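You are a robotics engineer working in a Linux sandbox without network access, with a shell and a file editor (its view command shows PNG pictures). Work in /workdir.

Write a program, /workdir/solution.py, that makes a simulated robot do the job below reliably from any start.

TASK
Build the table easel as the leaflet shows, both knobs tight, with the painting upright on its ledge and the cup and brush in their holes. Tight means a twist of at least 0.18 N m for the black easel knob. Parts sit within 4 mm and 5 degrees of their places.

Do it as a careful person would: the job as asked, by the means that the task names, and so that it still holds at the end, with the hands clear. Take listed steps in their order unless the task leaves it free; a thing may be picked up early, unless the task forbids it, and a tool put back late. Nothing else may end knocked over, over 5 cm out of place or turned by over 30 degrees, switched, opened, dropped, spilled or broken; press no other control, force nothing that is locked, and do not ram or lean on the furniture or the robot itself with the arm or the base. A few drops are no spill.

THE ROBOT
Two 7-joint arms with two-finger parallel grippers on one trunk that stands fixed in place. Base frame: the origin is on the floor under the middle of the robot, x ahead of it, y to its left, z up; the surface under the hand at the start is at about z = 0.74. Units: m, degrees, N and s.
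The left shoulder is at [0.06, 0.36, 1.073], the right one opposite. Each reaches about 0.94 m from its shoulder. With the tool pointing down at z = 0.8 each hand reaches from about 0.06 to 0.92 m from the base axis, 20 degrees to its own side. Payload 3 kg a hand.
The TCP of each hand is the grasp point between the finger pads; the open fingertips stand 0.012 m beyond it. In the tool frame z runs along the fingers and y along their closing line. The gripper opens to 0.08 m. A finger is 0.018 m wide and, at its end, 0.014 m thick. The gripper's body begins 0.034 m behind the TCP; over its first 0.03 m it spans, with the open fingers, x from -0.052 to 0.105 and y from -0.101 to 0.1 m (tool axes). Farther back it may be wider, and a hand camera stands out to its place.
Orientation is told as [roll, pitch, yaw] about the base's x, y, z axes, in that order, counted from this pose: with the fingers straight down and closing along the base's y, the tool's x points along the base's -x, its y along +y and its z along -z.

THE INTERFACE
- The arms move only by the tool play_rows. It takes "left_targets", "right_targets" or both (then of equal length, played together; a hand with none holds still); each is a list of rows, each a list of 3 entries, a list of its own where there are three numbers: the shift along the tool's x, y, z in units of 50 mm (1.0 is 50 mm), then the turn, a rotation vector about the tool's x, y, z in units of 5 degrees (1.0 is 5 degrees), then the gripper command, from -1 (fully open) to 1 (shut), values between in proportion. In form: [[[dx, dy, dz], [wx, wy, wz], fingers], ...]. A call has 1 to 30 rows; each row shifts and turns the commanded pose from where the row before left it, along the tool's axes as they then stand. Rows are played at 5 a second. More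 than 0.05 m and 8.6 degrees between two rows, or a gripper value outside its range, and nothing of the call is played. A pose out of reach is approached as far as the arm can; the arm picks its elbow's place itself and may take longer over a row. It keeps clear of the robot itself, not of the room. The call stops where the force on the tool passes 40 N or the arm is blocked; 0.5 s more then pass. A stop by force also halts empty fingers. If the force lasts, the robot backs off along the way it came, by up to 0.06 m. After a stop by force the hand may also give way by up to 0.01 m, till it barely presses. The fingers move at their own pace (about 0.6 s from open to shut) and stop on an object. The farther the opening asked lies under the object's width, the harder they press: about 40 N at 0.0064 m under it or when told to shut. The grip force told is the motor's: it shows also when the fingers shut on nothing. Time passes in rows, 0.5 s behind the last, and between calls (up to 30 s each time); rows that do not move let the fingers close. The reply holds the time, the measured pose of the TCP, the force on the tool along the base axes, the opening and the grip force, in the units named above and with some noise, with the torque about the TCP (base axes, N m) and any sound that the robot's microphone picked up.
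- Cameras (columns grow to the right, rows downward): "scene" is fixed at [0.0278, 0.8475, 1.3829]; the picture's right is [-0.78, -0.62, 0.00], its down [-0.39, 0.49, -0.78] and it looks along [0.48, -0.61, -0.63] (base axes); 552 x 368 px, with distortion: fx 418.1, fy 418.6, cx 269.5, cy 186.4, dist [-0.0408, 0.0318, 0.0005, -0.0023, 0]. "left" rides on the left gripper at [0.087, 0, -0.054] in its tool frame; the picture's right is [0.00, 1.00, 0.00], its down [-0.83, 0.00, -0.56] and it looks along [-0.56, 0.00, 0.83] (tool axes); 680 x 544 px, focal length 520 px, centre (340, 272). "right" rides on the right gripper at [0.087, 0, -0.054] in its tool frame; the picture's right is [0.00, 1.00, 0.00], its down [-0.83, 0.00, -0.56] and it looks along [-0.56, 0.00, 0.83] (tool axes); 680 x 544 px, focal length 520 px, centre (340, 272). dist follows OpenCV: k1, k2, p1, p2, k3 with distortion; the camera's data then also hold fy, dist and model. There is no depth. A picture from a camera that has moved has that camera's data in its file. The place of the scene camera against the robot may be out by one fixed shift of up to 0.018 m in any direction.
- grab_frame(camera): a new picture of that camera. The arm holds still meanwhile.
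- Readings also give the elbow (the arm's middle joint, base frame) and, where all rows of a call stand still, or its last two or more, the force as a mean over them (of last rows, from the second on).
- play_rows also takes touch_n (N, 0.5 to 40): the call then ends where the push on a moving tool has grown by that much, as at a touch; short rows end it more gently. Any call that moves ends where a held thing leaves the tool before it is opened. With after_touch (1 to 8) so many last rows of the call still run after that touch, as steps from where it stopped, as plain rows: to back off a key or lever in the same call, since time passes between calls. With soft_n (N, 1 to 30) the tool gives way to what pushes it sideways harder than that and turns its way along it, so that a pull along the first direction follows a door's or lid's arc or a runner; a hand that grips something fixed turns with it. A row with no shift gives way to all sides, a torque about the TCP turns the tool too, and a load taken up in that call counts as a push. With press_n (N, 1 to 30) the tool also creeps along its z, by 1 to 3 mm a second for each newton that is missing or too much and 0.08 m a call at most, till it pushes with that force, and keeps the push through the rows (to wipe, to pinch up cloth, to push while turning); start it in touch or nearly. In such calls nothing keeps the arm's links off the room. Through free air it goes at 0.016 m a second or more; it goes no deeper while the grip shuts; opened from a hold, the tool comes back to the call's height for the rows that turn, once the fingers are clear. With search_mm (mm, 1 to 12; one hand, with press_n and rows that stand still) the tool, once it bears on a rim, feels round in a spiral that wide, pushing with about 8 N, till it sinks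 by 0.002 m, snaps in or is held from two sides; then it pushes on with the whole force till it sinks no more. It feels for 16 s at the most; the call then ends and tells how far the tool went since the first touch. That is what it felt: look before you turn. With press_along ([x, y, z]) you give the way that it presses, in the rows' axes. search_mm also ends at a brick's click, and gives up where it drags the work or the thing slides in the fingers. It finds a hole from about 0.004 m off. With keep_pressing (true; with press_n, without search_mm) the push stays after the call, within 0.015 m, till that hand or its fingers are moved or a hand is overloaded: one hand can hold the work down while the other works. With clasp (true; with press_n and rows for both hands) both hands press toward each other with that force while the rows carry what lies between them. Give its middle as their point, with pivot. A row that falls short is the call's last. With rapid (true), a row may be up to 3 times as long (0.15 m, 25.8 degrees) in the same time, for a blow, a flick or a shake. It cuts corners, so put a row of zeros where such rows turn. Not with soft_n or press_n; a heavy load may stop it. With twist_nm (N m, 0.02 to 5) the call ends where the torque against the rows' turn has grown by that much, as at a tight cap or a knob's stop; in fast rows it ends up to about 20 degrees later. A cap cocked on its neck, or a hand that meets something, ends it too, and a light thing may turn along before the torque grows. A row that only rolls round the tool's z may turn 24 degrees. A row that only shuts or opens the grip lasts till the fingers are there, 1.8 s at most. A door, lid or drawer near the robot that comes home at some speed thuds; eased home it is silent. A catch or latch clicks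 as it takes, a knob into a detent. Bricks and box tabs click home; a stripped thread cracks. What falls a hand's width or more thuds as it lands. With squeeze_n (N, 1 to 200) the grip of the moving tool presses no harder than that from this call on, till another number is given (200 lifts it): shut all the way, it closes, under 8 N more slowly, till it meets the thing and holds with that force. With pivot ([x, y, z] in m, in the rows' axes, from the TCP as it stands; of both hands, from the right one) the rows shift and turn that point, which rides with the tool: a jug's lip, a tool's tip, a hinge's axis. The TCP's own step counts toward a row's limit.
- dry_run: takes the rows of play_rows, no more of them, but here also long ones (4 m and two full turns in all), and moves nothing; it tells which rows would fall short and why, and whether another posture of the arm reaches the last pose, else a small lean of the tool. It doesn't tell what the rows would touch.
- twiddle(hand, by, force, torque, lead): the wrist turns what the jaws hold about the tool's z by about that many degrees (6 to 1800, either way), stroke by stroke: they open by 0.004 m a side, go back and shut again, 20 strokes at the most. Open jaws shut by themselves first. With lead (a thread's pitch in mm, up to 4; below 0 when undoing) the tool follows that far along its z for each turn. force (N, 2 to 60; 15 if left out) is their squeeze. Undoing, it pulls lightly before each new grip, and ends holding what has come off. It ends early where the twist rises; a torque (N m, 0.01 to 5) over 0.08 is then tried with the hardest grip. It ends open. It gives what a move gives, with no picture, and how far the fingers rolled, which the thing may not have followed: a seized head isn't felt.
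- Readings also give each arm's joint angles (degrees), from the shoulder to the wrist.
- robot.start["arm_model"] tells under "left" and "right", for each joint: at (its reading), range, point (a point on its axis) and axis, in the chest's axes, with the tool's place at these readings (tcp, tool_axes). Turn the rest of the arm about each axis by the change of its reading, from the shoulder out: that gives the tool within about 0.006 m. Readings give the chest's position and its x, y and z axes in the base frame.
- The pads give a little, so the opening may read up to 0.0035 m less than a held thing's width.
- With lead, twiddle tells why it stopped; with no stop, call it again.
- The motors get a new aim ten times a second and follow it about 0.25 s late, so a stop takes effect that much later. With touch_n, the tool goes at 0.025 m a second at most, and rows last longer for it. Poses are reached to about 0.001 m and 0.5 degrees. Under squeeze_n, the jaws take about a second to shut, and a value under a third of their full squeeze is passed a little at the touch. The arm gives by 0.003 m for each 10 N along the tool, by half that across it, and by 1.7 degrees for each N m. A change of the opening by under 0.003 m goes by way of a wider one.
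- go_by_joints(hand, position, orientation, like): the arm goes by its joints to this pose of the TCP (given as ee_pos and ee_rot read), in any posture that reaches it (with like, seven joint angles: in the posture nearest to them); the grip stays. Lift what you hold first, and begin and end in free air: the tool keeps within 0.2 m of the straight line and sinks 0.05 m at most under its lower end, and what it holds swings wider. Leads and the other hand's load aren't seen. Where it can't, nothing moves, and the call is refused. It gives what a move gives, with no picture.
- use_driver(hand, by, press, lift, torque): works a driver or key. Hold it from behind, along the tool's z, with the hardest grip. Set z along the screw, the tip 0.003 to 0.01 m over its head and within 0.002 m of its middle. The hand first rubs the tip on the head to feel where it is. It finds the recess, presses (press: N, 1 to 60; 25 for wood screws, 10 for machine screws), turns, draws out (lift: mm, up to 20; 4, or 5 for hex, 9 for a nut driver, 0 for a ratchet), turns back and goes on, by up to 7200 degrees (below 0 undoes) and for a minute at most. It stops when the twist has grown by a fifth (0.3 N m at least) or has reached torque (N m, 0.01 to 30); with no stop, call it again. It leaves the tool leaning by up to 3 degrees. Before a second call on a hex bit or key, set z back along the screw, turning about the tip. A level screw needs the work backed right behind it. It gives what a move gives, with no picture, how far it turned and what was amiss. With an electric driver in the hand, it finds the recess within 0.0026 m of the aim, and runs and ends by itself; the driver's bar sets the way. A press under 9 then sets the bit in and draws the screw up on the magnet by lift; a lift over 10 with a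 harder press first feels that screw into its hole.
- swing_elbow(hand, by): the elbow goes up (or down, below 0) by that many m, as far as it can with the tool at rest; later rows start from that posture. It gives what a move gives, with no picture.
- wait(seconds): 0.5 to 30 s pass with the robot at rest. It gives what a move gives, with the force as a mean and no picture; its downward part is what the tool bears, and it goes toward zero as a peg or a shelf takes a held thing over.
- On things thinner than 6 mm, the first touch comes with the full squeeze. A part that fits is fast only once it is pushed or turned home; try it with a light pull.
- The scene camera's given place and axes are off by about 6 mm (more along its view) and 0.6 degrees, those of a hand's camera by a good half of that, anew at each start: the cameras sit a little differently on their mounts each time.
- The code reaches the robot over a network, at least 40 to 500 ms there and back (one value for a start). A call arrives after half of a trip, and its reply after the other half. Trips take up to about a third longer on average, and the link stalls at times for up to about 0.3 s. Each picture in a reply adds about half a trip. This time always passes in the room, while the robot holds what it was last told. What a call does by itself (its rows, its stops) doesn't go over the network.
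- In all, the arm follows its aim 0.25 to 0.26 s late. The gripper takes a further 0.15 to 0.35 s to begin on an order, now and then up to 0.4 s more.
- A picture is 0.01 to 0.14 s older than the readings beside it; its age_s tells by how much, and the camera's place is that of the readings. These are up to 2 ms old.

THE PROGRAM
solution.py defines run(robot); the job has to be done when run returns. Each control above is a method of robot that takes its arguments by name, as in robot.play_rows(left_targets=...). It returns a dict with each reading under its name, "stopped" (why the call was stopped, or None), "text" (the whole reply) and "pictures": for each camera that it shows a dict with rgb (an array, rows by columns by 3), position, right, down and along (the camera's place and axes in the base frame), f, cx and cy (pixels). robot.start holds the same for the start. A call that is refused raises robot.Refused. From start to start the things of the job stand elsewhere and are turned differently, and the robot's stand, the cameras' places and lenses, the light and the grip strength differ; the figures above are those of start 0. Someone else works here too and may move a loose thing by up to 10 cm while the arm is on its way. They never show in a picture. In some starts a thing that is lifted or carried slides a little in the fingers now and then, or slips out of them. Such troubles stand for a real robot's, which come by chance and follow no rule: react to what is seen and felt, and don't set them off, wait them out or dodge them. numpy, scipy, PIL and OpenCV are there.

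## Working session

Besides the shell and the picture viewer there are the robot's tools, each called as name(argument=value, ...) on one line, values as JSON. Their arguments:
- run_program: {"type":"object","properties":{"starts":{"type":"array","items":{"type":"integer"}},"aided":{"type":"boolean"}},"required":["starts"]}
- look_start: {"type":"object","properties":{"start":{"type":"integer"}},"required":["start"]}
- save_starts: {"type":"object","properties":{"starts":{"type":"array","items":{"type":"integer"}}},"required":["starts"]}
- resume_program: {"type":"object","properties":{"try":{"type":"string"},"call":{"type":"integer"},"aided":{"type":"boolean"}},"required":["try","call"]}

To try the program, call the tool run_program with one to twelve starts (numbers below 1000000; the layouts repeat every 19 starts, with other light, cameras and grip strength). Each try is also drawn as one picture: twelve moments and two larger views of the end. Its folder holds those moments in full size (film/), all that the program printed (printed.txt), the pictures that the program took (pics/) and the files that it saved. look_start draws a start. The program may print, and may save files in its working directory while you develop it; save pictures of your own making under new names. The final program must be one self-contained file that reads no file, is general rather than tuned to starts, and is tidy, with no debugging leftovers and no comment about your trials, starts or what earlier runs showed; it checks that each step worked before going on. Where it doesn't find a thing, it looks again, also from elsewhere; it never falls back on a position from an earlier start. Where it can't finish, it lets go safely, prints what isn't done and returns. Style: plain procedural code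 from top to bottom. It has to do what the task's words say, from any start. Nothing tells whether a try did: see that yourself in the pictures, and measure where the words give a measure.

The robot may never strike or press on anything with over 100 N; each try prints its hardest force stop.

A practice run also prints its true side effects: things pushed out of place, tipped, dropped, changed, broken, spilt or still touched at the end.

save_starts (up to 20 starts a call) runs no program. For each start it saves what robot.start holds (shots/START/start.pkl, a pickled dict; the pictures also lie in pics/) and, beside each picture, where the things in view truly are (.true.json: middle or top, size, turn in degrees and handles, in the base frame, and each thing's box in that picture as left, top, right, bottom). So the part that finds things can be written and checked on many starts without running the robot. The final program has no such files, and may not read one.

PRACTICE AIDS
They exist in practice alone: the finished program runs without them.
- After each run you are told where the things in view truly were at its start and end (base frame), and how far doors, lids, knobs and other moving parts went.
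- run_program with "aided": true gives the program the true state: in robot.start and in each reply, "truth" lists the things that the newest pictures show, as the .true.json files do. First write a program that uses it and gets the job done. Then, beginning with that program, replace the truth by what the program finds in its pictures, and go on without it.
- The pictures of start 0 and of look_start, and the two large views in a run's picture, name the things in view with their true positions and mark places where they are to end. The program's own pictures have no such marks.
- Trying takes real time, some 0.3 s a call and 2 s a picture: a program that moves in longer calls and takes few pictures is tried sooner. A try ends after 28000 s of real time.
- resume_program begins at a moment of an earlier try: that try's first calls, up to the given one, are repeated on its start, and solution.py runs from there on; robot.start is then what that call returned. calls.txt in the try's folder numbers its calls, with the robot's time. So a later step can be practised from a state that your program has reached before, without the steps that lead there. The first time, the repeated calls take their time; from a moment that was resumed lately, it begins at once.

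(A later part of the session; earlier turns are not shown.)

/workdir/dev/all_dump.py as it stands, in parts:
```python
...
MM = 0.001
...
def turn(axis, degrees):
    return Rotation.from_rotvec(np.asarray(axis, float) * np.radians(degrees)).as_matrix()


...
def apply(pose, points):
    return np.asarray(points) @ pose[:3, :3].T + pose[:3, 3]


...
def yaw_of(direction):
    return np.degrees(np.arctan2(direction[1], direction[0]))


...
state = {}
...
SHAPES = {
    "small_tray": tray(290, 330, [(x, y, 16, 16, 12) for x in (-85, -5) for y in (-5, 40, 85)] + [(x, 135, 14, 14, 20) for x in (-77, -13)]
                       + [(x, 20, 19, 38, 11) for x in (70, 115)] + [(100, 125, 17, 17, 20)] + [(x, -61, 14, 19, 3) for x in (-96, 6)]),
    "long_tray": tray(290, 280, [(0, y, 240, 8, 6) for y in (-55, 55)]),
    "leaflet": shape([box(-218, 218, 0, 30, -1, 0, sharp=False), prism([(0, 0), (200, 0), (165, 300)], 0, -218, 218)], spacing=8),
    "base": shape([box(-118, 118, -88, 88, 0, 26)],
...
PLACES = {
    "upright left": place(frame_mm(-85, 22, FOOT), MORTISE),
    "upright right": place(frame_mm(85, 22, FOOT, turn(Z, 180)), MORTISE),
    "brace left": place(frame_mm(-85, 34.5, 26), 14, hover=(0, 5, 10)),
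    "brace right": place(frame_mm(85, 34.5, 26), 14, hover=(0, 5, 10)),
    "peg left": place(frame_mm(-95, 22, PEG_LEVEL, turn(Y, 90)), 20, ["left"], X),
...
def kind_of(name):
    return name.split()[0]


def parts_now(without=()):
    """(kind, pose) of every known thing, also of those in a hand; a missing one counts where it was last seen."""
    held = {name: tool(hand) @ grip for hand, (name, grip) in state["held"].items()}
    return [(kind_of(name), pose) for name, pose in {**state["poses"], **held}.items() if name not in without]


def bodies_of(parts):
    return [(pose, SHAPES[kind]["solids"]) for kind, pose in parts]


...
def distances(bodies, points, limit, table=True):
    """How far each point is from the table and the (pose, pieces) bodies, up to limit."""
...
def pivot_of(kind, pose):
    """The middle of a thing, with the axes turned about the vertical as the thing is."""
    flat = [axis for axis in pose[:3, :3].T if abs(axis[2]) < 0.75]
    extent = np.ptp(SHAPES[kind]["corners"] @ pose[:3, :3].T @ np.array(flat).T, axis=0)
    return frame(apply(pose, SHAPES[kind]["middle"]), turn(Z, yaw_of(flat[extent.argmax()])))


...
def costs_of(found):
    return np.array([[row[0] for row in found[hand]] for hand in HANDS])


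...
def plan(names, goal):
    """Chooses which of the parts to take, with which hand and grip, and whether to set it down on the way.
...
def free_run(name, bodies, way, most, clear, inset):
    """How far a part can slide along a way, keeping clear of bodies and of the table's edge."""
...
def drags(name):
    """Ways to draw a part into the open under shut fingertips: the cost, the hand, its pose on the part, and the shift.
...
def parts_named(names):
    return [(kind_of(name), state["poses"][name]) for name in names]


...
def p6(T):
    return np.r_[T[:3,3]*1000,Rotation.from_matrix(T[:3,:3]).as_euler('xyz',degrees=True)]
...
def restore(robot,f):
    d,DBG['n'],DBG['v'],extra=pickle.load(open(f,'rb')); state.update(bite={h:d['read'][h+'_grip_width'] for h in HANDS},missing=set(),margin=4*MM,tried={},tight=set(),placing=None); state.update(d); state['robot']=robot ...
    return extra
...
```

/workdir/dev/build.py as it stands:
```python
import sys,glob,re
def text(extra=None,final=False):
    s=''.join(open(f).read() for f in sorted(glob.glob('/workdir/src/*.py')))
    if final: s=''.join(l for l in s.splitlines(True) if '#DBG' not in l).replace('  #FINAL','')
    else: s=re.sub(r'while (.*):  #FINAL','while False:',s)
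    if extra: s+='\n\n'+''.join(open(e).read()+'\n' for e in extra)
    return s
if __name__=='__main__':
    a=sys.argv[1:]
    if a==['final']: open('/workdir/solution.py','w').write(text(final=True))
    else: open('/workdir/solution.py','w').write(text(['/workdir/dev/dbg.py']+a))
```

```bash
cd /workdir; for s in 0 1 3 5 7 9; do echo "=== $s"; grep -E "^[a-zA-Z]" runs/049_start$s/dev.txt | cut -c1-140; done
```

```text
=== 0
FORCED DROP peg 1 [451. 212. 802.] 13 16
peg right: the peg slipped out of the fingers
FORCED DROP slat 1 [536.  13. 970.] 3 26
slat low: the slat slipped out of the fingers
FORCED DROP slat 2 [ 578.   62. 1004.] 3 15
slat middle: the slat slipped out of the fingers
slat middle: no grip suits the slat
slat middle: no grip suits the slat
slat middle: no grip suits the slat
slat middle: no grip suits the slat
GAVE UP slat middle
slat high: no grip suits the slat
slat high: no grip suits the slat
slat high: no grip suits the slat
slat high: no grip suits the slat
GAVE UP slat high
RECHECK
Not done: slat middle, slat high
=== 1
base: the knob slipped out of the fingers
upright right: the upright slipped out of the fingers
upright left: no grip suits the upright
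upright left: no grip suits the upright
upright left: no grip suits the upright
upright left: no grip suits the upright
Not done: upright left, brace left, brace right, peg left, peg right, ledge placed, slat low, slat middle, slat high, rail placed, knob left
=== 3
FORCED DROP brace 2 [508. -42. 998.] 5 22
brace left: the brace slipped out of the fingers
FORCED DROP peg 1 [407. -37. 802.] 2 9
peg left: the peg slipped out of the fingers
ledge placed: the left arm fell short
RECHECK
FORCED DROP cup [445. -26. 919.] 7 19
cup placed: the cup slipped out of the fingers
The easel is built.
=== 5
FORCED DROP upright 1 [497. 202. 990.] 17 27
upright left: the upright slipped out of the fingers
FORCED DROP slat 3 [ 551. -110.  894.] 13 16
slat high: the slat slipped out of the fingers
slat high: the slat is not where it was
RECHECK
FORCED DROP cup [709. -76. 893.] 2 9
cup placed: the cup slipped out of the fingers
The easel is built.
=== 7
FORCED DROP peg 2 [496.  16. 801.] 7 16
peg right: the peg slipped out of the fingers
FORCED DROP ledge [ 586.  306. 1014.] 8 17
ledge placed: the ledge slipped out of the fingers
slat low: the slat slipped out of the fingers
RECHECK
brush placed: the brush is not where it was
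FORCED DROP brush [ 544.  184. 1105.] 11 13
brush placed: the brush slipped out of the fingers
brush placed: the brush does not go in
cup placed: the cup is not where it was
The easel is built.
=== 9
FORCED DROP peg 2 [517. 282. 982.] 11 20
peg right: the peg slipped out of the fingers
RECHECK
FORCED DROP brush [ 567. -215.  977.] 4 17
brush placed: the brush slipped out of the fingers
FORCED DROP cup [443.  21. 961.] 17 28
cup placed: the cup slipped out of the fingers
painting placed: the painting is not where it was
painting placed: no grip suits the painting
painting placed: no grip suits the painting
painting placed: no grip suits the painting
painting placed: no grip suits the painting
GAVE UP painting placed
Not done: painting placed
```

```bash
cd /workdir; for s in 10 12 13 15 16 18; do echo "=== $s"; grep -E "^[a-zA-Z]" runs/049_start$s/dev.txt | cut -c1-140; done
```

```text
=== 10
FORCED DROP brace 1 [528. -42. 853.] 7 11
brace right: the brace slipped out of the fingers
brace right: no grip suits the brace
FORCED DROP slat 3 [ 591. -115.  893.] 5 9
slat middle: the slat slipped out of the fingers
FORCED DROP slat 3 [ 616.  164. 1090.] 1 16
slat high: the slat slipped out of the fingers
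slat high: no grip suits the slat
knob right: the knob slipped out of the fingers
RECHECK
painting placed: the painting slipped out of the fingers
painting placed: no grip suits the painting
painting placed: no grip suits the painting
painting placed: no grip suits the painting
painting placed: no grip suits the painting
GAVE UP painting placed
painting placed: no grip suits the painting
painting placed: no grip suits the painting
painting placed: no grip suits the painting
painting placed: no grip suits the painting
GAVE UP painting placed
Not done: painting placed
=== 12
FORCED DROP upright 1 [ 584.  201. 1113.] 15 19
upright right: the upright slipped out of the fingers
upright right: the left hand was stopped on its way
upright right: the upright is not where it was
upright right: the upright is not where it was
upright right: the upright is not where it was
upright right: the upright is not where it was
Not done: upright right, brace left, brace right, peg left, peg right, ledge placed, slat low, slat middle, slat high, rail placed, knob lef
=== 13
FORCED DROP brace 1 [546. -67. 849.] 4 11
brace right: the brace slipped out of the fingers
brace right: the brace is not where it was
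brace right: no grip suits the brace
brace right: the brace does not go in
peg left: there is no clear way for the left hand
peg left: there is no clear way for the left hand
peg left: there is no clear way for the left hand
peg left: there is no clear way for the left hand
Not done: peg left, peg right, ledge placed, slat low, slat middle, slat high, rail placed, knob left, knob right, painting placed, brush pl
=== 15
FORCED DROP upright 2 [629. 297. 937.] 11 16
upright left: the upright slipped out of the fingers
FORCED DROP upright 1 [ 587.   98. 1148.] 17 19
upright right: the upright slipped out of the fingers
upright right: no grip suits the upright
upright right: no grip suits the upright
upright right: no grip suits the upright
upright right: no grip suits the upright
Not done: upright right, brace left, brace right, peg left, peg right, ledge placed, slat low, slat middle, slat high, rail placed, knob lef
=== 16
FORCED DROP upright 1 [475. 338. 839.] 15 28
upright right: the upright slipped out of the fingers
FORCED DROP brace 2 [569. -19. 942.] 5 13
brace right: the brace slipped out of the fingers
FORCED DROP ledge [ 493.  466. 1014.] 6 26
ledge placed: the ledge slipped out of the fingers
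RECHECK
cup placed: the cup does not go in
The easel is built.
=== 18
FORCED DROP upright 1 [557. 321. 811.] 5 9
upright right: the upright slipped out of the fingers
peg left: there is no clear way for the left hand
peg left: there is no clear way for the left hand
FORCED DROP slat 2 [495.  91. 823.] 7 13
slat middle: the slat slipped out of the fingers
FORCED DROP knob 2 [ 539. -143.  796.] 2 8
knob right: the knob slipped out of the fingers
knob right: the knob is not where it was
peg left: the peg does not sit in its place
peg left: no grip suits the peg
peg left: no grip suits the peg
peg left: no grip suits the peg
peg left: no grip suits the peg
Not done: peg left, peg right, painting placed, brush placed, cup placed
```

```bash
cd /workdir/dev; cat t_ng.py; cat show.sh; cat env.py; tail -40 ../runs/049_start1/dev.txt | cut -c1-200
```

```text
from t_find import *
E=events('04[68]_start*')
G={'brace':'brace right','slat':'slat high','rail':'rail placed','knob':'knob right','peg':'peg right','cup':'cup placed','brush':'brush placed'}
for k in map(int,sys.argv[1:]):
    e=E[k]; views=setup_event(e); name=e[2]
    state['poses'][name],value=search_fallen(name,views); state['missing'].discard(name); state['margin']=3*MM
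    goal=G[kind_of(name)]
    for i in range(3):
        t=time.time(); r=plan([name],goal)
        print(k,e[0][-11:],name,'%.2f'%value,p6(state['poses'][name]).round(),'plan %.1f'%r[0],r[2],p6(r[3]['tool']).round(),'relay' if r[6] is not None else '','%.0fs'%(time.time()-t),flush=True)
        if np.isfinite(r[0]): break
        d=min(drags(name),key=lambda d:d[0],default=None)
        if d is None: print('   no drag'); break
        print('   drag %.1f'%d[0],d[1],p6(d[2]).round(),(d[3]/MM).round(),'%.0fs'%(time.time()-t)); state['poses'][name]=shifted(state['poses'][name],d[3])
#!/bin/bash
# show.sh RUN pattern lines [width]
awk -v a="$2" '$0~a{p=1} p' /workdir/runs/$1/dev.txt | grep -v -E "^    (${5:-anchor|stroke|RESYNC|view})" | sed -E 's/ cpu=.*//; s/  +/ /g; s/ T \[[^]]*\]//' | cut -c1-${4:-150} | head -$3
import sys,re,glob,time; sys.path.insert(0,'/workdir/dev')
import build
exec(compile(build.text(['/workdir/dev/dbg.py']),'/workdir/dev/all_dump.py','exec'))
open('/workdir/dev/all_dump.py','w').write(build.text(['/workdir/dev/dbg.py']))
    touch [  81.49   25.14   25.51   -6.87   -6.9  -179.6 ] F [ 0.39 -0.51 -0.6 ] T [-0.    0.   -0.02] w24.1 STOP
    stood [  90.1    19.93   12.41   -0.06    0.67 -179.49] F [-0.28  1.3  -1.  ] T [0.25 0.18 0.04] w24.1 
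    pushed 5 [  90.62   20.17    5.67   -0.13    0.97 -179.42] F [-0.97  2.61  3.9 ] T [0.18 0.01 0.01] w24.1 
    view 43 50 doubt 0.73
    anchor 43 0.85 0.85 [-0.15 -0.59 -0.09] [-0.08 -0.   -0.13 -0.04  0.03  0.  ]
    TRUE upright right [ 0.39 -0.49 -0.5 ] yaw 179.0 tilt 0 base err [ 0.49 -0.85 -0.33]
    seat 1.2 mm 1.8 deg 0.99 0.96 [ 0.25  0.4  -0.25  0.22  0.44 -1.84]
== call 238 done upright right t=445 cpu=54 real=501 rss=254
    swing 30 -> 5 [-0.81  0.69  0.91 -0.56 -0.3   0.24]
    view 44 36 doubt 0.82
    view 45 35 doubt 0.22
    look_at upright 2 0.89 [ 0.49  1.14  0.07  4.08  0.24 -0.01]
  drag left [809.49 294.84 772.16 180.     0.   180.  ] [-39.57  51.57   0.  ] [([0.644, 0.201, 0.854], 180.0, 0), ([0.819, 0.219, 0.75], -30.0, 90)]
    swing 10 -> 4 [-0.29  1.87  0.06 -0.07 -0.15 -0.19]
    dragged [-39.29  51.26   0.04]  F [ 0.77 -2.51  4.3 ] T [-0.01  0.   -0.04] w0.1 
upright left: no grip suits the upright
== call 257 trouble t=491 cpu=58 real=546 rss=254
    find upright 2 1.20 [ 795.32  162.99  750.07   85.75   89.06 -176.7 ] [([0.644, 0.201, 0.854], 180.0, 0), ([0.78, 0.271, 0.75], -82.0, 90)] [46, 47, 48]
    view 49 43 doubt 0.61
    view 50 42 doubt 0.19
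    look_at upright 2 0.99 [-0.07 -0.07  0.14 -1.19  0.18  0.04]
upright left: no grip suits the upright
== call 277 trouble t=530 cpu=68 real=590 rss=254
    anchor 51 0.90 0.94 [ 0.61  0.45 -0.09] [-0.28 -0.36 -0.6   0.22  0.38 -0.02]
    anchor 52 0.90 0.84 [ 0.61  0.45 -0.09] [-0.35  0.44  0.02  0.01  0.02 -0.02]
    anchor 53 0.90 0.90 [ 0.61  0.45 -0.09] [-0.28  0.54  0.79  0.47  0.15  0.06]
    view 54 43 doubt 0.60
    view 55 42 doubt 0.19
    look_at upright 2 0.99 [ 0.19  0.18 -0.15 -0.02 -0.03 -0.02]
upright left: no grip suits the upright
== call 296 trouble t=569 cpu=74 real=632 rss=254
    anchor 56 0.89 0.95 [ 0.1  -0.02  0.02] [-0.55  0.13 -0.59  0.23  0.38 -0.06]
    anchor 57 0.89 0.89 [ 0.1  -0.02  0.02] [-0.57  0.03  0.64  0.49  0.66  0.08]
    anchor 58 0.89 0.89 [ 0.1  -0.02  0.02] [-0.21  0.52  0.16  0.26 -0.16  0.07]
    view 59 43 doubt 0.60
    view 60 42 doubt 0.19
    look_at upright 2 0.99 [ 0.04 -0.22  0.04  0.01  0.03  0.01]
upright left: no grip suits the upright
== call 315 trouble t=608 cpu=80 real=671 rss=254
Not done: upright left, brace left, brace right, peg left, peg right, ledge placed, slat low, slat middle, slat high, rail placed, knob left, knob right, painting placed, brush placed, cup placed
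```

View /workdir/runs/049_start1/film.png

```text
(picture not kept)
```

```bash
cd /workdir/dev; export OMP_NUM_THREADS=1 OPENBLAS_NUM_THREADS=1; cat > t_why.py <<'EOF'
from env import *
def why(run,call,goal,name=None):
    restore(None,'/workdir/runs/%s/c%04d.pkl'%(run,call))
    kind=kind_of(goal)
    names=[name] if name else [n for n in state['poses'] if kind_of(n)==kind and n not in PLACES]
    for name in names:
        state['missing'].discard(name)
        print(run,name,p6(state['poses'][name]).round(1),'mid',(apply(state['poses'][name],SHAPES[kind]['middle'])*1000).round())
        t=time.time(); r=plan([name],goal)
        ch=DBG['choices']; sc=costs_of(DBG['starts'][name]); ec=costs_of(DBG['ends'])
        print('  starts',np.isfinite(sc).sum(1),sc.min(1),'ends',np.isfinite(ec).sum(1),ec.min(1),'plan %.1f'%r[0],r[2],p6(r[3]['tool']).round(),'relay' if r[6] is not None else '','%.0fs'%(time.time()-t),flush=True)
        for k in np.argsort(sc.min(0))[:4]:
            if np.isfinite(sc[:,k]).any(): print('     ',sc[:,k],p6(ch[k]['tool']).round())
        if not np.isfinite(r[0]):
            d=min(drags(name),key=lambda d:d[0],default=None)
            print('   no drag' if d is None else ('   drag %.1f'%d[0],d[1],p6(d[2]).round(),(d[3]/MM).round()))
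if __name__=='__main__':
    why(sys.argv[1],int(sys.argv[2]),*sys.argv[3:])
EOF
python3 t_why.py 049_start1 277 'upright left'; grep -E "trouble" ../runs/049_start{0,15,18,13,12}/dev.txt | cut -c1-70
```

```text
049_start1 upright 2 [ 795.5  162.9  750.6 -113.7   89.7  -16.1] mid [781. 270. 750.]
  starts [0 0] [inf inf] ends [58 27] [0.12 0.  ] plan inf left [  0.   0. 178. 180. -42. 180.]  1s
   no drag
../runs/049_start0/dev.txt:== call 423 trouble t=661 cpu=67 real=828 r
../runs/049_start0/dev.txt:== call 600 trouble t=902 cpu=88 real=1125 
../runs/049_start0/dev.txt:== call 728 trouble t=1112 cpu=117 real=138
../runs/049_start0/dev.txt:== call 758 trouble t=1176 cpu=127 real=145
../runs/049_start0/dev.txt:== call 789 trouble t=1246 cpu=136 real=151
../runs/049_start0/dev.txt:== call 828 trouble t=1331 cpu=145 real=158
../runs/049_start0/dev.txt:== call 866 trouble t=1414 cpu=155 real=165
../runs/049_start0/dev.txt:== call 926 trouble t=1530 cpu=170 real=173
../runs/049_start0/dev.txt:== call 978 trouble t=1623 cpu=185 real=182
../runs/049_start0/dev.txt:== call 999 trouble t=1661 cpu=189 real=184
../runs/049_start0/dev.txt:== call 1018 trouble t=1697 cpu=193 real=18
../runs/049_start15/dev.txt:== call 99 trouble t=198 cpu=43 real=262 r
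../runs/049_start15/dev.txt:== call 171 trouble t=320 cpu=55 real=379 
../runs/049_start15/dev.txt:== call 193 trouble t=364 cpu=63 real=425 
../runs/049_start15/dev.txt:== call 203 trouble t=382 cpu=65 real=439 
../runs/049_start15/dev.txt:== call 224 trouble t=420 cpu=70 real=471 
../runs/049_start15/dev.txt:== call 243 trouble t=456 cpu=75 real=509 
../runs/049_start18/dev.txt:== call 167 trouble t=321 cpu=34 real=329 
../runs/049_start18/dev.txt:== call 387 trouble t=749 cpu=74 real=825 
../runs/049_start18/dev.txt:== call 388 trouble t=756 cpu=94 real=852 
../runs/049_start18/dev.txt:== call 745 trouble t=1440 cpu=149 real=16
../runs/049_start18/dev.txt:== call 1108 trouble t=2215 cpu=217 real=2
../runs/049_start18/dev.txt:== call 1142 trouble t=2304 cpu=224 real=2
../runs/049_start18/dev.txt:== call 1297 trouble t=2691 cpu=282 real=2
../runs/049_start18/dev.txt:== call 1306 trouble t=2731 cpu=284 real=2
../runs/049_start18/dev.txt:== call 1317 trouble t=2759 cpu=286 real=2
../runs/049_start18/dev.txt:== call 1338 trouble t=2813 cpu=290 real=2
../runs/049_start18/dev.txt:== call 1360 trouble t=2862 cpu=293 real=2
../runs/049_start13/dev.txt:== call 307 trouble t=610 cpu=60 real=698 
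../runs/049_start13/dev.txt:== call 346 trouble t=693 cpu=70 real=781 
../runs/049_start13/dev.txt:== call 378 trouble t=779 cpu=76 real=868 
../runs/049_start13/dev.txt:== call 521 trouble t=1082 cpu=92 real=118
../runs/049_start13/dev.txt:== call 645 trouble t=1328 cpu=115 real=14
../runs/049_start13/dev.txt:== call 646 trouble t=1335 cpu=137 real=15
../runs/049_start13/dev.txt:== call 686 trouble t=1447 cpu=157 real=16
../runs/049_start13/dev.txt:== call 725 trouble t=1538 cpu=177 real=16
../runs/049_start12/dev.txt:== call 155 trouble t=318 cpu=36 real=337 
../runs/049_start12/dev.txt:== call 178 trouble t=366 cpu=44 real=375 
../runs/049_start12/dev.txt:== call 195 trouble t=396 cpu=46 real=401 
../runs/049_start12/dev.txt:== call 220 trouble t=441 cpu=54 real=444 
../runs/049_start12/dev.txt:== call 258 trouble t=514 cpu=65 real=516 
../runs/049_start12/dev.txt:== call 298 trouble t=592 cpu=77 real=601 
```

```bash
cd /workdir; cat src/35_room.py; cat src/15_hand.py; sed -n 1,170p src/10_geometry.py
```

```text
# ---------------------------------------------------------------- keeping clear

def kind_of(name):
    return name.split()[0]


def parts_now(without=()):
    """(kind, pose) of every known thing, also of those in a hand; a missing one counts where it was last seen."""
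    held = {name: tool(hand) @ grip for hand, (name, grip) in state["held"].items()}
    return [(kind_of(name), pose) for name, pose in {**state["poses"], **held}.items() if name not in without]


def bodies_of(parts):
    return [(pose, SHAPES[kind]["solids"]) for kind, pose in parts]


def hand_bodies(pose, width):
    return [(pose, PALM)] + [(pose @ finger, FINGER) for finger in finger_poses(width)]


def arm_bodies(hand):
    points = arm_chain(hand, joints(hand)[None])[0][0]
    links = [(frame(points[a], align(Z, unit(points[b] - points[a]))), LINK) for a, b in ((1, 3), (3, 4))]
    return links + hand_bodies(tool(hand), opening(hand))


def spine_now(hand):
    return spine_points(hand, joints(hand)[None])[0][0]


def spine_parked(hand):
    return spine_points(hand, state["home"][hand][None])[0][0]


def other(hand):
    return HANDS[1 - HANDS.index(hand)]


def distances(bodies, points, limit, table=True):
    """How far each point is from the table and the (pose, pieces) bodies, up to limit."""
    flat = points.reshape(-1, 3)
    columns = np.ascontiguousarray(flat.T)
    nearest = np.minimum(columns[2] - state["table"] * table, limit)
    for pose, pieces in bodies:
        corners = apply(pose, np.vstack([piece["corners"] for piece in pieces]))
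        low, high = corners.min(0) - limit, corners.max(0) + limit
        near = np.nonzero(columns[2] < high[2])[0]
        for axis in (1, 0, 2):
            values = columns[axis, near]
            near = near[(values > low[axis]) & (values < high[axis])]
        if len(near):
            local = apply(inverse(pose), flat[near]).T
            for piece in pieces:
                sides = piece["planes"][:, :3] @ local + piece["planes"][:, 3:]
                away = sides.max(0)
                if len(sides) == 6:
                    away = np.minimum(away, 0) + np.sqrt((np.maximum(sides, 0) ** 2).sum(0))
                nearest[near] = np.minimum(nearest[near], away)
    return nearest.reshape(points.shape[:-1])


def carried(poses, points):
    return points @ poses[:, :3, :3].transpose(0, 2, 1) + poses[:, None, :3, 3]


def finger_points(width):
    return np.vstack([apply(finger, FINGER_SKIN) for finger in finger_poses(width)])


def finger_room(poses, width, bodies, limit=0.012):
    return distances(bodies, carried(poses, finger_points(width)), limit).min(1)


def palm_room(poses, bodies, limit=0.012):
    return distances(bodies, carried(poses, PALM_SKIN), limit + state["margin"]).min(1) - state["margin"]


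def link_room(hand, angles, bodies, limit):
    """For rows of joint angles: the forearm's spare room, and the arm's spine."""
    spine, bulge = spine_points(hand, angles)
    return distances(bodies, np.hstack([spine[:, 5:17], bulge]), limit + LINK_RADIUS).min(1) - LINK_RADIUS, spine


def arm_room(hand, poses, bodies, mate, limit=0.012, passing=False):
    """Spare room of the arm's links at each tool pose, from bodies, from the other arm's spine and from the joints' limits.

    Passing means that the poses are a path from where the arm is; less is asked for there than where the hand has to work.
    """
    reserve, slack = (3, 0.02) if passing else (28, 0)
    angles, spare = postures(hand, poses)
    room, spine = link_room(hand, angles, bodies, 0.15 if passing else limit)
    if passing and room.min() < 0.15 and spare.min() > 0:
        room = link_room(hand, postures(hand, poses, joints(hand))[0], bodies, limit)[0] + 6 * MM
    apart = (np.linalg.norm(spine[:, 5:, None] - mate, axis=-1) - ARM_SPACING).min((1, 2)) + slack
    return np.min([np.minimum(room, limit), 0.014 * (spare / reserve - 1 / 7), apart / 3], axis=0)


def room_along(hand, poses, limit=0.012, loaded=True):
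    """Spare room of the whole arm and its load at each pose of a path."""
    poses = np.array(poses)
    load = state["held"].get(hand)
    bodies = bodies_of(parts_now(load[:1] if load else ()))
    mate = arm_bodies(other(hand))
    room = np.min([finger_room(poses, opening(hand), bodies, limit), palm_room(poses, bodies, limit),
                   distances(mate, carried(poses, PALM_SKIN[::3]), limit + 0.02, False).min(1) - 0.02,
                   arm_room(hand, poses, bodies, spine_now(other(hand)), limit, True)], axis=0)
    if load and loaded:
        skin = apply(load[1], SHAPES[kind_of(load[0])]["skin"])
        room = np.minimum(room, distances(bodies + mate, carried(poses, skin), limit).min(1))
    return room


# ---------------------------------------------------------------- the robot's own shape (tool frame) and reach

DOWN = np.diag([-1.0, 1.0, -1.0])
FINGER = [box(-9, 9, 0, 14, -14, 12), prism([(1, -14), (14, -14), (26, -30), (26, -36), (1, -36)], 0, -10.5, 10.5)]
PALM = [prism([(-20, -34), (20, -34), (31, -75), (31, -105), (-31, -105), (-31, -75)], 1, -102, 102),
        box(-52, -20, -16, 16, -90, -45),
        prism([(28, -98), (80, -60), (99, -50), (112, -72), (95, -90), (28, -114)], 1, -17, 17),
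        cylinder(46, -215, -105)]
FINGER_SKIN = np.vstack([skin_of(piece, 5 * MM) for piece in FINGER])
PALM_SKIN = np.vstack([skin_of(piece, 9 * MM) for piece in PALM])
LINK = [cylinder(65, -40, 400)]
LINK_RADIUS = 0.06
# The forearm bulges toward the robot's middle: how far aside, and how far back from the wrist.
BULGE = np.array([(0.075, 0), (0.06, 0.07), (0.035, 0.14)])
ARM_SPACING = np.r_[0.205, 0.195, [0.18] * 19]
EASY_POSTURE = np.array([0, -10, 0, 110, 0, 70, -45.0])
COMFORT = [(-110, -75, -70, 34, -100, 0, -360), (110, 100, 70, 170, 100, 180, 360)]

state = {}


def finger_poses(width):
    return [frame(rotation=turn(Z, angle)) @ frame((0, width / 2, 0)) for angle in (0, 180)]


def arm_chain(hand, angles):
    """For rows of joint angles: a point on each joint's axis, the axes, and the tool's poses."""
    model = state["arm"][hand]
    rotation, shift = np.tile(np.eye(3), (len(angles), 1, 1)), np.zeros((len(angles), 3))
    points, axes = [], []
    for joint in range(7):
        points.append(rotation @ model["point"][joint] + shift)
        axes.append(rotation @ model["axis"][joint])
        step = Rotation.from_rotvec(axes[-1] * np.radians(angles[:, joint] - model["at"][joint])[:, None]).as_matrix()
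        rotation, shift = step @ rotation, np.einsum("nij,nj->ni", step, shift - points[-1]) + points[-1]
    poses = np.tile(np.eye(4), (len(angles), 1, 1))
    poses[:, :3, :3], poses[:, :3, 3] = rotation, shift
    return np.stack(points, 1), np.stack(axes, 1), poses @ model["tool"]


def wrist_roll(hand, poses):
    """The tool's spin about the vertical, counted within the wrist's range, and the last joint's angle for it."""
    quaternion = Rotation.from_matrix(poses[..., :3, :3] @ DOWN).as_quat()
    spin = np.degrees(2 * np.arctan2(quaternion[..., 2], quaternion[..., 3]))
    bearing = yaw_of((poses[..., :3, 3] - state["arm"][hand]["point"][0]).T)
    side = 1 if hand == "left" else -1
    roll = wrap(side * (spin - bearing) - EASY_POSTURE[6]) + EASY_POSTURE[6]
    return bearing + side * roll, roll


def postures(hand, poses, start=None):
    """The joints' angles for tool poses, and how many degrees they have to spare (below zero: out of reach).

    Given start angles, the poses are a path, which the arm follows with the least motion of its joints.
    """
    low, high = state["arm"][hand]["range"].T
    angles = np.tile(EASY_POSTURE if start is None else start, (len(poses), 1))
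    if start is None:
        angles[:, 6] = wrist_roll(hand, poses)[1]
    for round_number in range(24):
        aims = poses if start is None else poses[np.arange(len(poses)) * min(round_number + 1, 21) // 21]
        points, axes, tools = arm_chain(hand, angles)
        twist = Rotation.from_matrix(aims[:, :3, :3] @ tools[:, :3, :3].transpose(0, 2, 1)).as_rotvec()
        miss = np.hstack([aims[:, :3, 3] - tools[:, :3, 3], 0.3 * twist])
        rates = np.concatenate([np.cross(axes, tools[:, None, :3, 3] - points), 0.3 * axes], axis=2)
        pull = np.radians(EASY_POSTURE - angles) * (1, 1, 1, 1, 1, 1, 0) * (0.3 if round_number < 16 and start is None else 0)
        wanted = miss - np.einsum("njk,nj->nk", rates, pull)
        normal = rates.transpose(0, 2, 1) @ rates + 4e-4 * np.eye(6)
        change = pull + (rates @ np.linalg.solve(normal, wanted[..., None]))[..., 0]
        angles = angles + np.degrees(change / np.maximum(1, np.abs(change).max(1, keepdims=True) / 0.35))
    spare = np.minimum(angles - np.maximum(low, COMFORT[0]), np.minimum(high, COMFORT[1]) - angles).min(1)
    return angles, np.where(np.linalg.norm(miss, axis=1) < MM, spare, -90)


def spine_points(hand, angles):
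    """For rows of joint angles: points along the arm from its shoulder to the TCP, and points in the forearm's bulge."""
    points, axes, poses = arm_chain(hand, angles)
    knots = [points[:, 0], points[:, 3], points[:, 4], poses[:, :3, 3] - 0.21 * poses[:, :3, 2], poses[:, :3, 3]]
    runs = [a + share * (b - a) for a, b, count in zip(knots, knots[1:], (5, 9, 2, 4)) for share in np.arange(count) / count]
    ways = np.stack([axes[:, 5], axes[:, 4]], 1) * (-1 if hand == "left" else 1) * [[1], [-1]]
    return np.stack(runs + knots[-1:], 1), points[:, 4:5] + BULGE @ ways


def parked(hand):
    return frame((0.34, 0.68 if hand == "left" else -0.68, 1.2), DOWN)
"""Builds the table easel: finds the parts with the hand cameras, then follows the leaflet step by step."""
import itertools

import cv2
import numpy as np
from scipy.spatial import ConvexHull
from scipy.spatial.transform import Rotation

MM = 0.001
X, Y, Z = np.eye(3)
HANDS = ("left", "right")


# ---------------------------------------------------------------- frames

def turn(axis, degrees):
    return Rotation.from_rotvec(np.asarray(axis, float) * np.radians(degrees)).as_matrix()


def frame(position=(0, 0, 0), rotation=None):
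    pose = np.eye(4)
    pose[:3, 3] = position
    if rotation is not None:
        pose[:3, :3] = rotation
    return pose


def frame_mm(x, y, z, rotation=None):
    return frame(np.array([x, y, z]) * MM, rotation)


def inverse(pose):
    return frame(-pose[:3, :3].T @ pose[:3, 3], pose[:3, :3].T)


def apply(pose, points):
    return np.asarray(points) @ pose[:3, :3].T + pose[:3, 3]


def shifted(pose, by):
    return frame(pose[:3, 3] + by, pose[:3, :3])


def unit(vectors):
    return vectors / np.maximum(np.linalg.norm(vectors, axis=-1, keepdims=True), 1e-12)


def turn_between(first, second):
    """Rotation vector (base axes, radians) that takes the first pose's axes to the second's."""
    return Rotation.from_matrix(second[:3, :3] @ first[:3, :3].T).as_rotvec()


def gap(first, second):
    """Distance (m) and angle (degrees) between two poses."""
    return np.linalg.norm(first[:3, 3] - second[:3, 3]), np.degrees(np.linalg.norm(turn_between(first, second)))


def small_move(step):
    return frame(step[:3], Rotation.from_rotvec(step[3:]).as_matrix())


def align(source, target):
    """The shortest rotation that takes one direction to another."""
    axis = np.cross(source, target)
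    return turn(unit(axis), np.degrees(np.arctan2(np.linalg.norm(axis), source @ target)))


def yaw_of(direction):
    return np.degrees(np.arctan2(direction[1], direction[0]))


def wrap(degrees):
    return (degrees + 180) % 360 - 180


# ---------------------------------------------------------------- shapes (given in mm, kept in m)

def solid(corners, edges=None):
    corners = np.asarray(corners, float) * MM
    planes = np.unique(ConvexHull(corners).equations.round(7) + 0.0, axis=0)
    middle = (corners.min(0) + corners.max(0)) / 2
    return {"planes": planes, "corners": corners, "middle": middle,
            "radius": np.linalg.norm(corners - middle, axis=1).max(),
            "edges": [(corners[a], corners[b]) for a, b in edges or []]}


def prism(outline, axis, low, high, sharp=True):
    """A convex outline in the two other axes, drawn out along one axis."""
    n = len(outline)
    corners = [np.insert(np.array(point, float), axis, level) for level in (low, high) for point in outline]
    edges = [(i + k, (i + 1) % n + k) for i in range(n) for k in (0, n)] + [(i, i + n) for i in range(n)]
    return solid(corners, edges if sharp else None)


def box(x0, x1, y0, y1, z0, z1, sharp=True):
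    return prism([(x0, y0), (x1, y0), (x1, y1), (x0, y1)], 2, z0, z1, sharp)


def circle(radius, count):
    angles = np.arange(count) * 2 * np.pi / count
    return radius * np.column_stack([np.cos(angles), np.sin(angles)])


def cylinder(radius, z0, z1, x=0.0):
    return prism(circle(radius, 12) + (x, 0), 2, z0, z1, sharp=False)


def rectangle(x, y, z, width, depth):
    corners = [np.array([x + a * width / 2, y + b * depth / 2, z]) * MM for a, b in ((-1, -1), (1, -1), (1, 1), (-1, 1))]
    return [(corners[i], corners[(i + 1) % 4]) for i in range(4)]


def depth_in(piece, points):
    """Signed distance of points from a convex piece; negative inside."""
    return (points @ piece["planes"][:, :3].T + piece["planes"][:, 3]).max(-1)


def along_line(start, end, spacing):
    count = max(1, int(round(np.linalg.norm(end - start) / spacing)))
    return start + ((np.arange(count) + 0.5) / count)[:, None] * (end - start)


def skin_of(piece, spacing):
    """Points that cover the surface of a convex piece."""
    corners = piece["corners"]
    points = []
    for a, b, c in corners[ConvexHull(corners).simplices]:
        count = int(max(np.linalg.norm(b - a), np.linalg.norm(c - a), np.linalg.norm(c - b)) / spacing * 2) + 1
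        i, j = np.nonzero(np.add.outer(np.arange(count + 1), np.arange(count + 1)) <= count)
        points.append(a + np.outer(i / count, b - a) + np.outer(j / count, c - a))
    points = np.vstack([corners] + points)
    first = np.unique(np.round(points / spacing).astype(int), axis=0, return_index=True)[1]
    return points[np.union1d(first, np.arange(len(corners)))]


def shape(solids, lines=(), rings=(), rods=(), spacing=2.0):
    """A part's model: convex pieces, and points on the edges that a camera can see.

    rings are (centre, axis, radius); rods are (z0, z1, radius0, radius1, x) along the part's z.
    """
    spacing *= MM
    points, tangents = [np.zeros((0, 3))], [np.zeros((0, 3))]
    for start, end in [edge for piece in solids for edge in piece["edges"]]:
        run, tangent = along_line(start, end, spacing), unit(end - start)
        around = circle(0.2 * MM, 16) @ turn(Z, 7)[:2, :2] @ align(Z, tangent)[:, :2].T if tangent[2] > -0.99 else \
            circle(0.2 * MM, 16) @ turn(Z, 7)[:2, :2] @ np.eye(3)[:2]
        filled = np.min([depth_in(piece, run[:, None] + around) for piece in solids], axis=0) < 0
        run = run[~np.isin(filled.sum(1), (8, 16))]
        points.append(run)
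        tangents.append(np.tile(tangent, (len(run), 1)))
    for start, end in lines:
        points.append(along_line(start, end, min(spacing, 2 * MM)))
        tangents.append(np.tile(unit(end - start), (len(points[-1]), 1)))
    for centre, axis, radius in rings:
        spokes = circle(1, max(12, int(2 * np.pi * radius / 1.5))) @ align(Z, axis)[:, :2].T
        points.append((np.array(centre) + radius * spokes) * MM)
        tangents.append(np.cross(axis, spokes))
    flanks = [along_line(np.array([x, 0, z0, r0]) * MM, np.array([x, 0, z1, r1]) * MM, 1.5 * MM) for z0, z1, r0, r1, x in rods]
    corners = np.vstack([piece["corners"] for piece in solids])
    return {"solids": solids, "points": np.vstack(points), "tangents": np.vstack(tangents),
            "flanks": np.vstack([np.zeros((0, 4))] + flanks), "corners": corners,
            "middle": (corners.min(0) + corners.max(0)) / 2,
            "skin": np.vstack([skin_of(piece, 6 * MM) for piece in solids])}
```

```bash
cd /workdir/dev; export OMP_NUM_THREADS=1 OPENBLAS_NUM_THREADS=1; cat > t_dr.py <<'EOF'
from env import *
run,call,name=sys.argv[1],int(sys.argv[2]),sys.argv[3]
restore(None,'/workdir/runs/%s/c%04d.pkl'%(run,call))
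for n,p in state['poses'].items(): print(n,p6(p).round())
print(state['missing'],state['margin'])
kind, pose, bodies = kind_of(name), state["poses"][name], bodies_of(parts_now([name]))
pivot=pivot_of(kind,pose)
print([round(free_run(name,bodies,turn(Z,h)@pivot[:3,0],0.18,2*MM,0.05)*1000) for h in range(0,360,30)],yaw_of(pivot[:3,0]))
skin=apply(pose,SHAPES[kind]['skin'])
for n,p in state['poses'].items():
    if n!=name:
        d=distances(bodies_of(parts_named([n])),skin,0.1,False).min()
        if d<0.1: print(n,'%.1f'%(d*1000))
EOF
python3 t_dr.py 049_start1 277 'upright 2'; python3 t_why.py 049_start15 203 'upright right' 'upright 1';python3 t_dr.py 049_start15 203 'upright 1' | tail -12; ./show.sh 049_start15 'FORCED DROP upright 1' 30
```

```text
base [560. 177. 740.  -0.  -0.   1.]
small_tray [ 636. -111.  741.    0.    0.  -90.]
long_tray [617. 494. 740.  -0.  -0.  88.]
leaflet [857. 197. 746.  -1.   0. -81.]
ledge [616. 464. 753.  -0.   0. 178.]
rail [635. 340. 746.  25.  -0.  -2.]
slat 1 [631. -66. 746.  -0.  -0.  90.]
slat 2 [721. -65. 746.  -1.   0.  90.]
slat 3 [675. -65. 746.   1.  -0.  90.]
painting [771. -66. 746.   0.  -0. -90.]
brace 1 [ 634. -225.  760.   -0.    0.  -90.]
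brace 2 [ 633. -181.  761.   -0.   -1.  -90.]
peg 1 [575. -26. 754.   1.  90. -89.]
peg 2 [ 575. -105.  754.   -0.   90.   90.]
brush [ 761. -210.  748.   -0.   -0.    0.]
cup [ 501. -170.  746.   -0.   -1.    0.]
knob 2 [ 583. -244.  746.   -6.   -2.    0.]
knob 1 [ 675.   68.  754.  178.   -2. -166.]
upright 2 [ 795.  163.  751. -114.   90.  -16.]
upright right [644. 200. 746.   0.   0. 179.]
set() 0.003
[20, 5, 0, 0, 0, 10, 125, 95, 50, 45, 50, 85] 97.58458353377146
base 92.3
long_tray 5.7
leaflet 38.8
ledge 71.4
rail 19.4
049_start15 upright 1 [ 591.4   69.6  780.6 -161.1  -82.6 -104.9] mid [599. -38. 767.]
  starts [0 0] [inf inf] ends [52 36] [0. 0.] plan inf left [  0.   0. 178. 180. -42. 180.]  1s
   no drag
upright 1 [ 591.   70.  781. -161.  -83. -105.]
set() 0.002
[0, 0, 0, 0, 0, 0, 0, 0, 0, 0, 0, 0] -85.83945014779464
base -0.8
small_tray -1.0
slat 1 4.5
slat 2 3.7
slat 3 47.9
painting 100.0
brace 2 78.5
peg 1 57.3
peg 2 56.5
FORCED DROP upright 1 [ 587. 98. 1148.] 17 19
upright right: the upright slipped out of the fingers
== call 171 trouble t=320
 find upright 1 1.14 [ 591.86 69.97 782.43 -165.56 -82.26 -100.42] [([0.599, -0.038, 0.768], -104.0, 98), ([0.623, 0.226, 0.854], -104.0, 0)] [35, 36,
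 look_at upright 1 0.95 [ 0.28 -0.43 -0.7 0.44 -0.44 -0.05]
upright right: no grip suits the upright
== call 193 trouble t=364
 look_at upright 1 0.95 [ 0.2 -0.07 -0.18 0.02 -0.05 0.01]
upright right: no grip suits the upright
== call 203 trouble t=382
 swing 10 -> 5 [ 0.65 -0.61 -0.58 -0.11 0.15 -0.1 ]
 look_at upright 1 0.94 [-0.17 0.24 0.33 -0.07 0.01 -0.02]
upright right: no grip suits the upright
== call 224 trouble t=420
 look_at upright 1 0.95 [-0.22 -0.08 0.2 0.11 0.01 -0.1 ]
upright right: no grip suits the upright
== call 243 trouble t=456
Not done: upright right, brace left, brace right, peg left, peg right, ledge placed, slat low, slat middle, slat high, rail placed, knob left, knob ri
```

```bash
cd /workdir/dev; export OMP_NUM_THREADS=1 OPENBLAS_NUM_THREADS=1; ./show.sh 049_start0 'FORCED DROP slat 2' 45 190; python3 t_why.py 049_start0 758 'slat middle'
```

```text
FORCED DROP slat 2 [ 578. 62. 1004.] 3 15
slat middle: the slat slipped out of the fingers
== call 728 trouble t=1112
 find slat 2 1.28 [567.82 -9.32 748.55 59.49 -0.07 -90.07] [([0.504, -0.012, 0.755], -89.0, 109), ([0.55, -0.01, 0.757], -90.0, 62), ([0.609, 0.255, 0.842], -89.0, 0)] [118, 119, 120]
 look_at slat 1 0.99 [-1.94 -5.09 -0.65 -2.63 -0.11 0.13]
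 drag left [505.11 -11.36 773.46 180. 0. 150. ] [-17.43 9.81 0. ] [([0.504, -0.012, 0.755], -89.0, 109), ([0.55, -0.01, 0.757], -90.0, 62), ([0.609, 0.255, 0.842], -89.0, 0)]
 dragged [-16.61 10.26 -3.76] F [-0.71 -0.28 2.7 ] w0.0 
slat middle: no grip suits the slat
== call 758 trouble t=1176
 find slat 1 1.19 [487.13 -11.23 749.49 -71.41 -0.16 -89.99] [([0.504, -0.012, 0.755], -90.0, 108), ([0.55, -0.01, 0.757], -90.0, 62), ([0.609, 0.255, 0.842], -89.0, 0)] [123, 124, 125]
 look_at slat 1 0.99 [-0.12 -0.87 -0.25 -0.46 -0.09 0.04]
 drag left [ 504.75 -11.09 772.87 -180. 0. 150. ] [-17.33 9.99 0. ] [([0.504, -0.012, 0.755], -90.0, 108), ([0.55, -0.01, 0.757], -90.0, 62), ([0.609, 0.255, 0.842], -89.0, 0)]
 dragged [-18.95 9.99 -4.17] F [0.51 0.39 2.2 ] w0.0 
slat middle: no grip suits the slat
== call 789 trouble t=1246
 find slat 1 1.05 [487.29 -11.16 749.02 -71.48 -0.15 -89.95] [([0.504, -0.011, 0.755], -90.0, 108), ([0.55, -0.01, 0.757], -90.0, 62), ([0.609, 0.255, 0.842], -89.0, 0)] [128, 129, 130]
 look_at slat 1 0.99 [-0.49 -1.21 0.42 -0.34 -0.07 -0.02]
 drag left [504.57 -10.64 773.05 180. 0. 150. ] [-17.32 9.99 0. ] [([0.504, -0.011, 0.755], -90.0, 108), ([0.55, -0.01, 0.757], -90.0, 62), ([0.609, 0.255, 0.842], -89.0, 0)]
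 dragged [-17.87 8.44 -3.85] F [-0.18 0.9 0.9 ] w0.2 
slat middle: no grip suits the slat
== call 828 trouble t=1331
 find slat 1 0.88 [487.09 -10.87 749.45 -71.37 -0.06 -90.01] [([0.504, -0.011, 0.755], -90.0, 108), ([0.55, -0.01, 0.757], -90.0, 62), ([0.609, 0.255, 0.842], -89.0, 0)] [136, 137, 138]
 look_at slat 1 0.99 [-0.43 -0.96 -0.18 -0.47 -0.18 0.05]
 drag left [ 504.61 -10.44 772.92 -180. 0. 150. ] [-17.33 9.99 0. ] [([0.504, -0.011, 0.755], -90.0, 108), ([0.55, -0.01, 0.757], -90.0, 62), ([0.609, 0.255, 0.842], -89.0, 0)]
 dragged [-18.41 9.94 -3.82] F [-0.19 0.4 2.3 ] w0.0 
slat middle: no grip suits the slat
== call 866 trouble t=1414
GAVE UP slat middle
 find slat 1 0.76 [487.22 -10.47 749.14 -71.41 -0.05 -90. ] [([0.504, -0.011, 0.755], -90.0, 108), ([0.549, -0.01, 0.757], -90.0, 62), ([0.609, 0.255, 0.842], -89.0, 0)] [144, 145, 146]
 swing 13 -> 5 [ 2.34 3.27 -0.33 -0.22 0.17 0.02]
 find slat 1 0.85 [486.35 -10.22 748.36 -72. -0.28 -89.93] [([0.504, -0.011, 0.755], -90.0, 108), ([0.549, -0.01, 0.757], -90.0, 62), ([0.609, 0.255, 0.842], -89.0, 0)] [147, 148, 149, 150, 
 look_at slat 1 0.99 [ 0.01 -0.33 0.94 0.19 0.08 -0.05]
 drag left [ 504.56 -10.17 772.75 -180. 0. 150. ] [-12.49 -21.65 0. ] [([0.504, -0.011, 0.755], -90.0, 108), ([0.549, -0.01, 0.757], -90.0, 62), ([0.609, 0.255, 0.842], -89.0, 0)]
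 swing 9 -> 5 [-1.61 -1.03 -0.38 -0.01 0.07 -0.1 ]
 dragged [-13.46 -20.83 -2.05] F [-0.98 1.12 2.9 ] w0.0 
slat high: no grip suits the slat
== call 926 trouble t=1530
 find slat 1 0.65 [487.07 -18.24 749.27 -71.23 -0.26 -89.97] [([0.504, -0.019, 0.755], -90.0, 108), ([0.549, -0.01, 0.757], -90.0, 62), ([0.609, 0.255, 0.842], -89.0, 0)] [157, 158, 159]
 swing 13 -> 4 [-0.07 2.98 -0.16 -0.23 -0.13 0.19]
 find slat 1 0.71 [486.39 -18.42 748.43 72.14 -0.17 89.96] [([0.504, -0.019, 0.755], -90.0, 108), ([0.549, -0.01, 0.757], -90.0, 62), ([0.609, 0.255, 0.842], -89.0, 0)] [160, 161, 162, 163, 
 look_at slat 1 0.99 [ 0.41 0.51 0.58 -0.2 0.48 0.07]
slat high: no grip suits the slat
== call 978 trouble t=1623
 swing 11 -> 5 [-0.37 0.61 -0.17 -0.08 -0.03 0.2 ]
 look_at slat 1 0.99 [-0.18 -0.04 0.19 0.02 -0.01 0.01]
049_start0 slat 1 [469.2  -1.8 749.6 -71.   -0.3 -89.4] mid [488.  -2. 756.]
  starts [0 0] [inf inf] ends [296  82] [0.16 3.24] plan inf left [-15.   0.  33. 180.  32. 180.]  2s
('   drag 9.7', 'left', array([488.,  -2., 773., 180.,   0., 150.]), array([  0., -30.,   0.]))
049_start0 slat 2 [567.8  -9.3 748.5  59.5  -0.1 -90.1] mid [551.  -9. 758.]
  starts [0 0] [inf inf] ends [296  82] [0.16 3.24] plan inf left [-15.   0.  33. 180.  32. 180.]  2s
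('   drag 9.8', 'left', array([551.,  -9., 772., 180.,   0., 180.]), array([ -0., -25.,   0.]))
```

```bash
cd /workdir/dev; cat tv.py; python3 tv.py 2 1 049_start0:118 049_start0:121 049_start0:122 049_start15:35
```

```text
import sys,pickle,cv2,numpy as np
# raw views: tv.py cols scale RUN:id ...
cols,scale=int(sys.argv[1]),float(sys.argv[2]); ims=[]
for a in sys.argv[3:]:
    r,n=a.split(':'); im=pickle.load(open('/workdir/runs/%s/v%03d.pkl'%(r,int(n)),'rb'))['rgb'][::-1,::-1,::-1]
    im=cv2.resize(im,None,fx=scale,fy=scale,interpolation=cv2.INTER_AREA); cv2.putText(im,a,(3,16),0,0.5,(0,255,255),1); ims.append(im)
while len(ims)%cols: ims.append(ims[0]*0)
cv2.imwrite('/workdir/dev/a.png',np.vstack([np.hstack(ims[i:i+cols]) for i in range(0,len(ims),cols)]))
```

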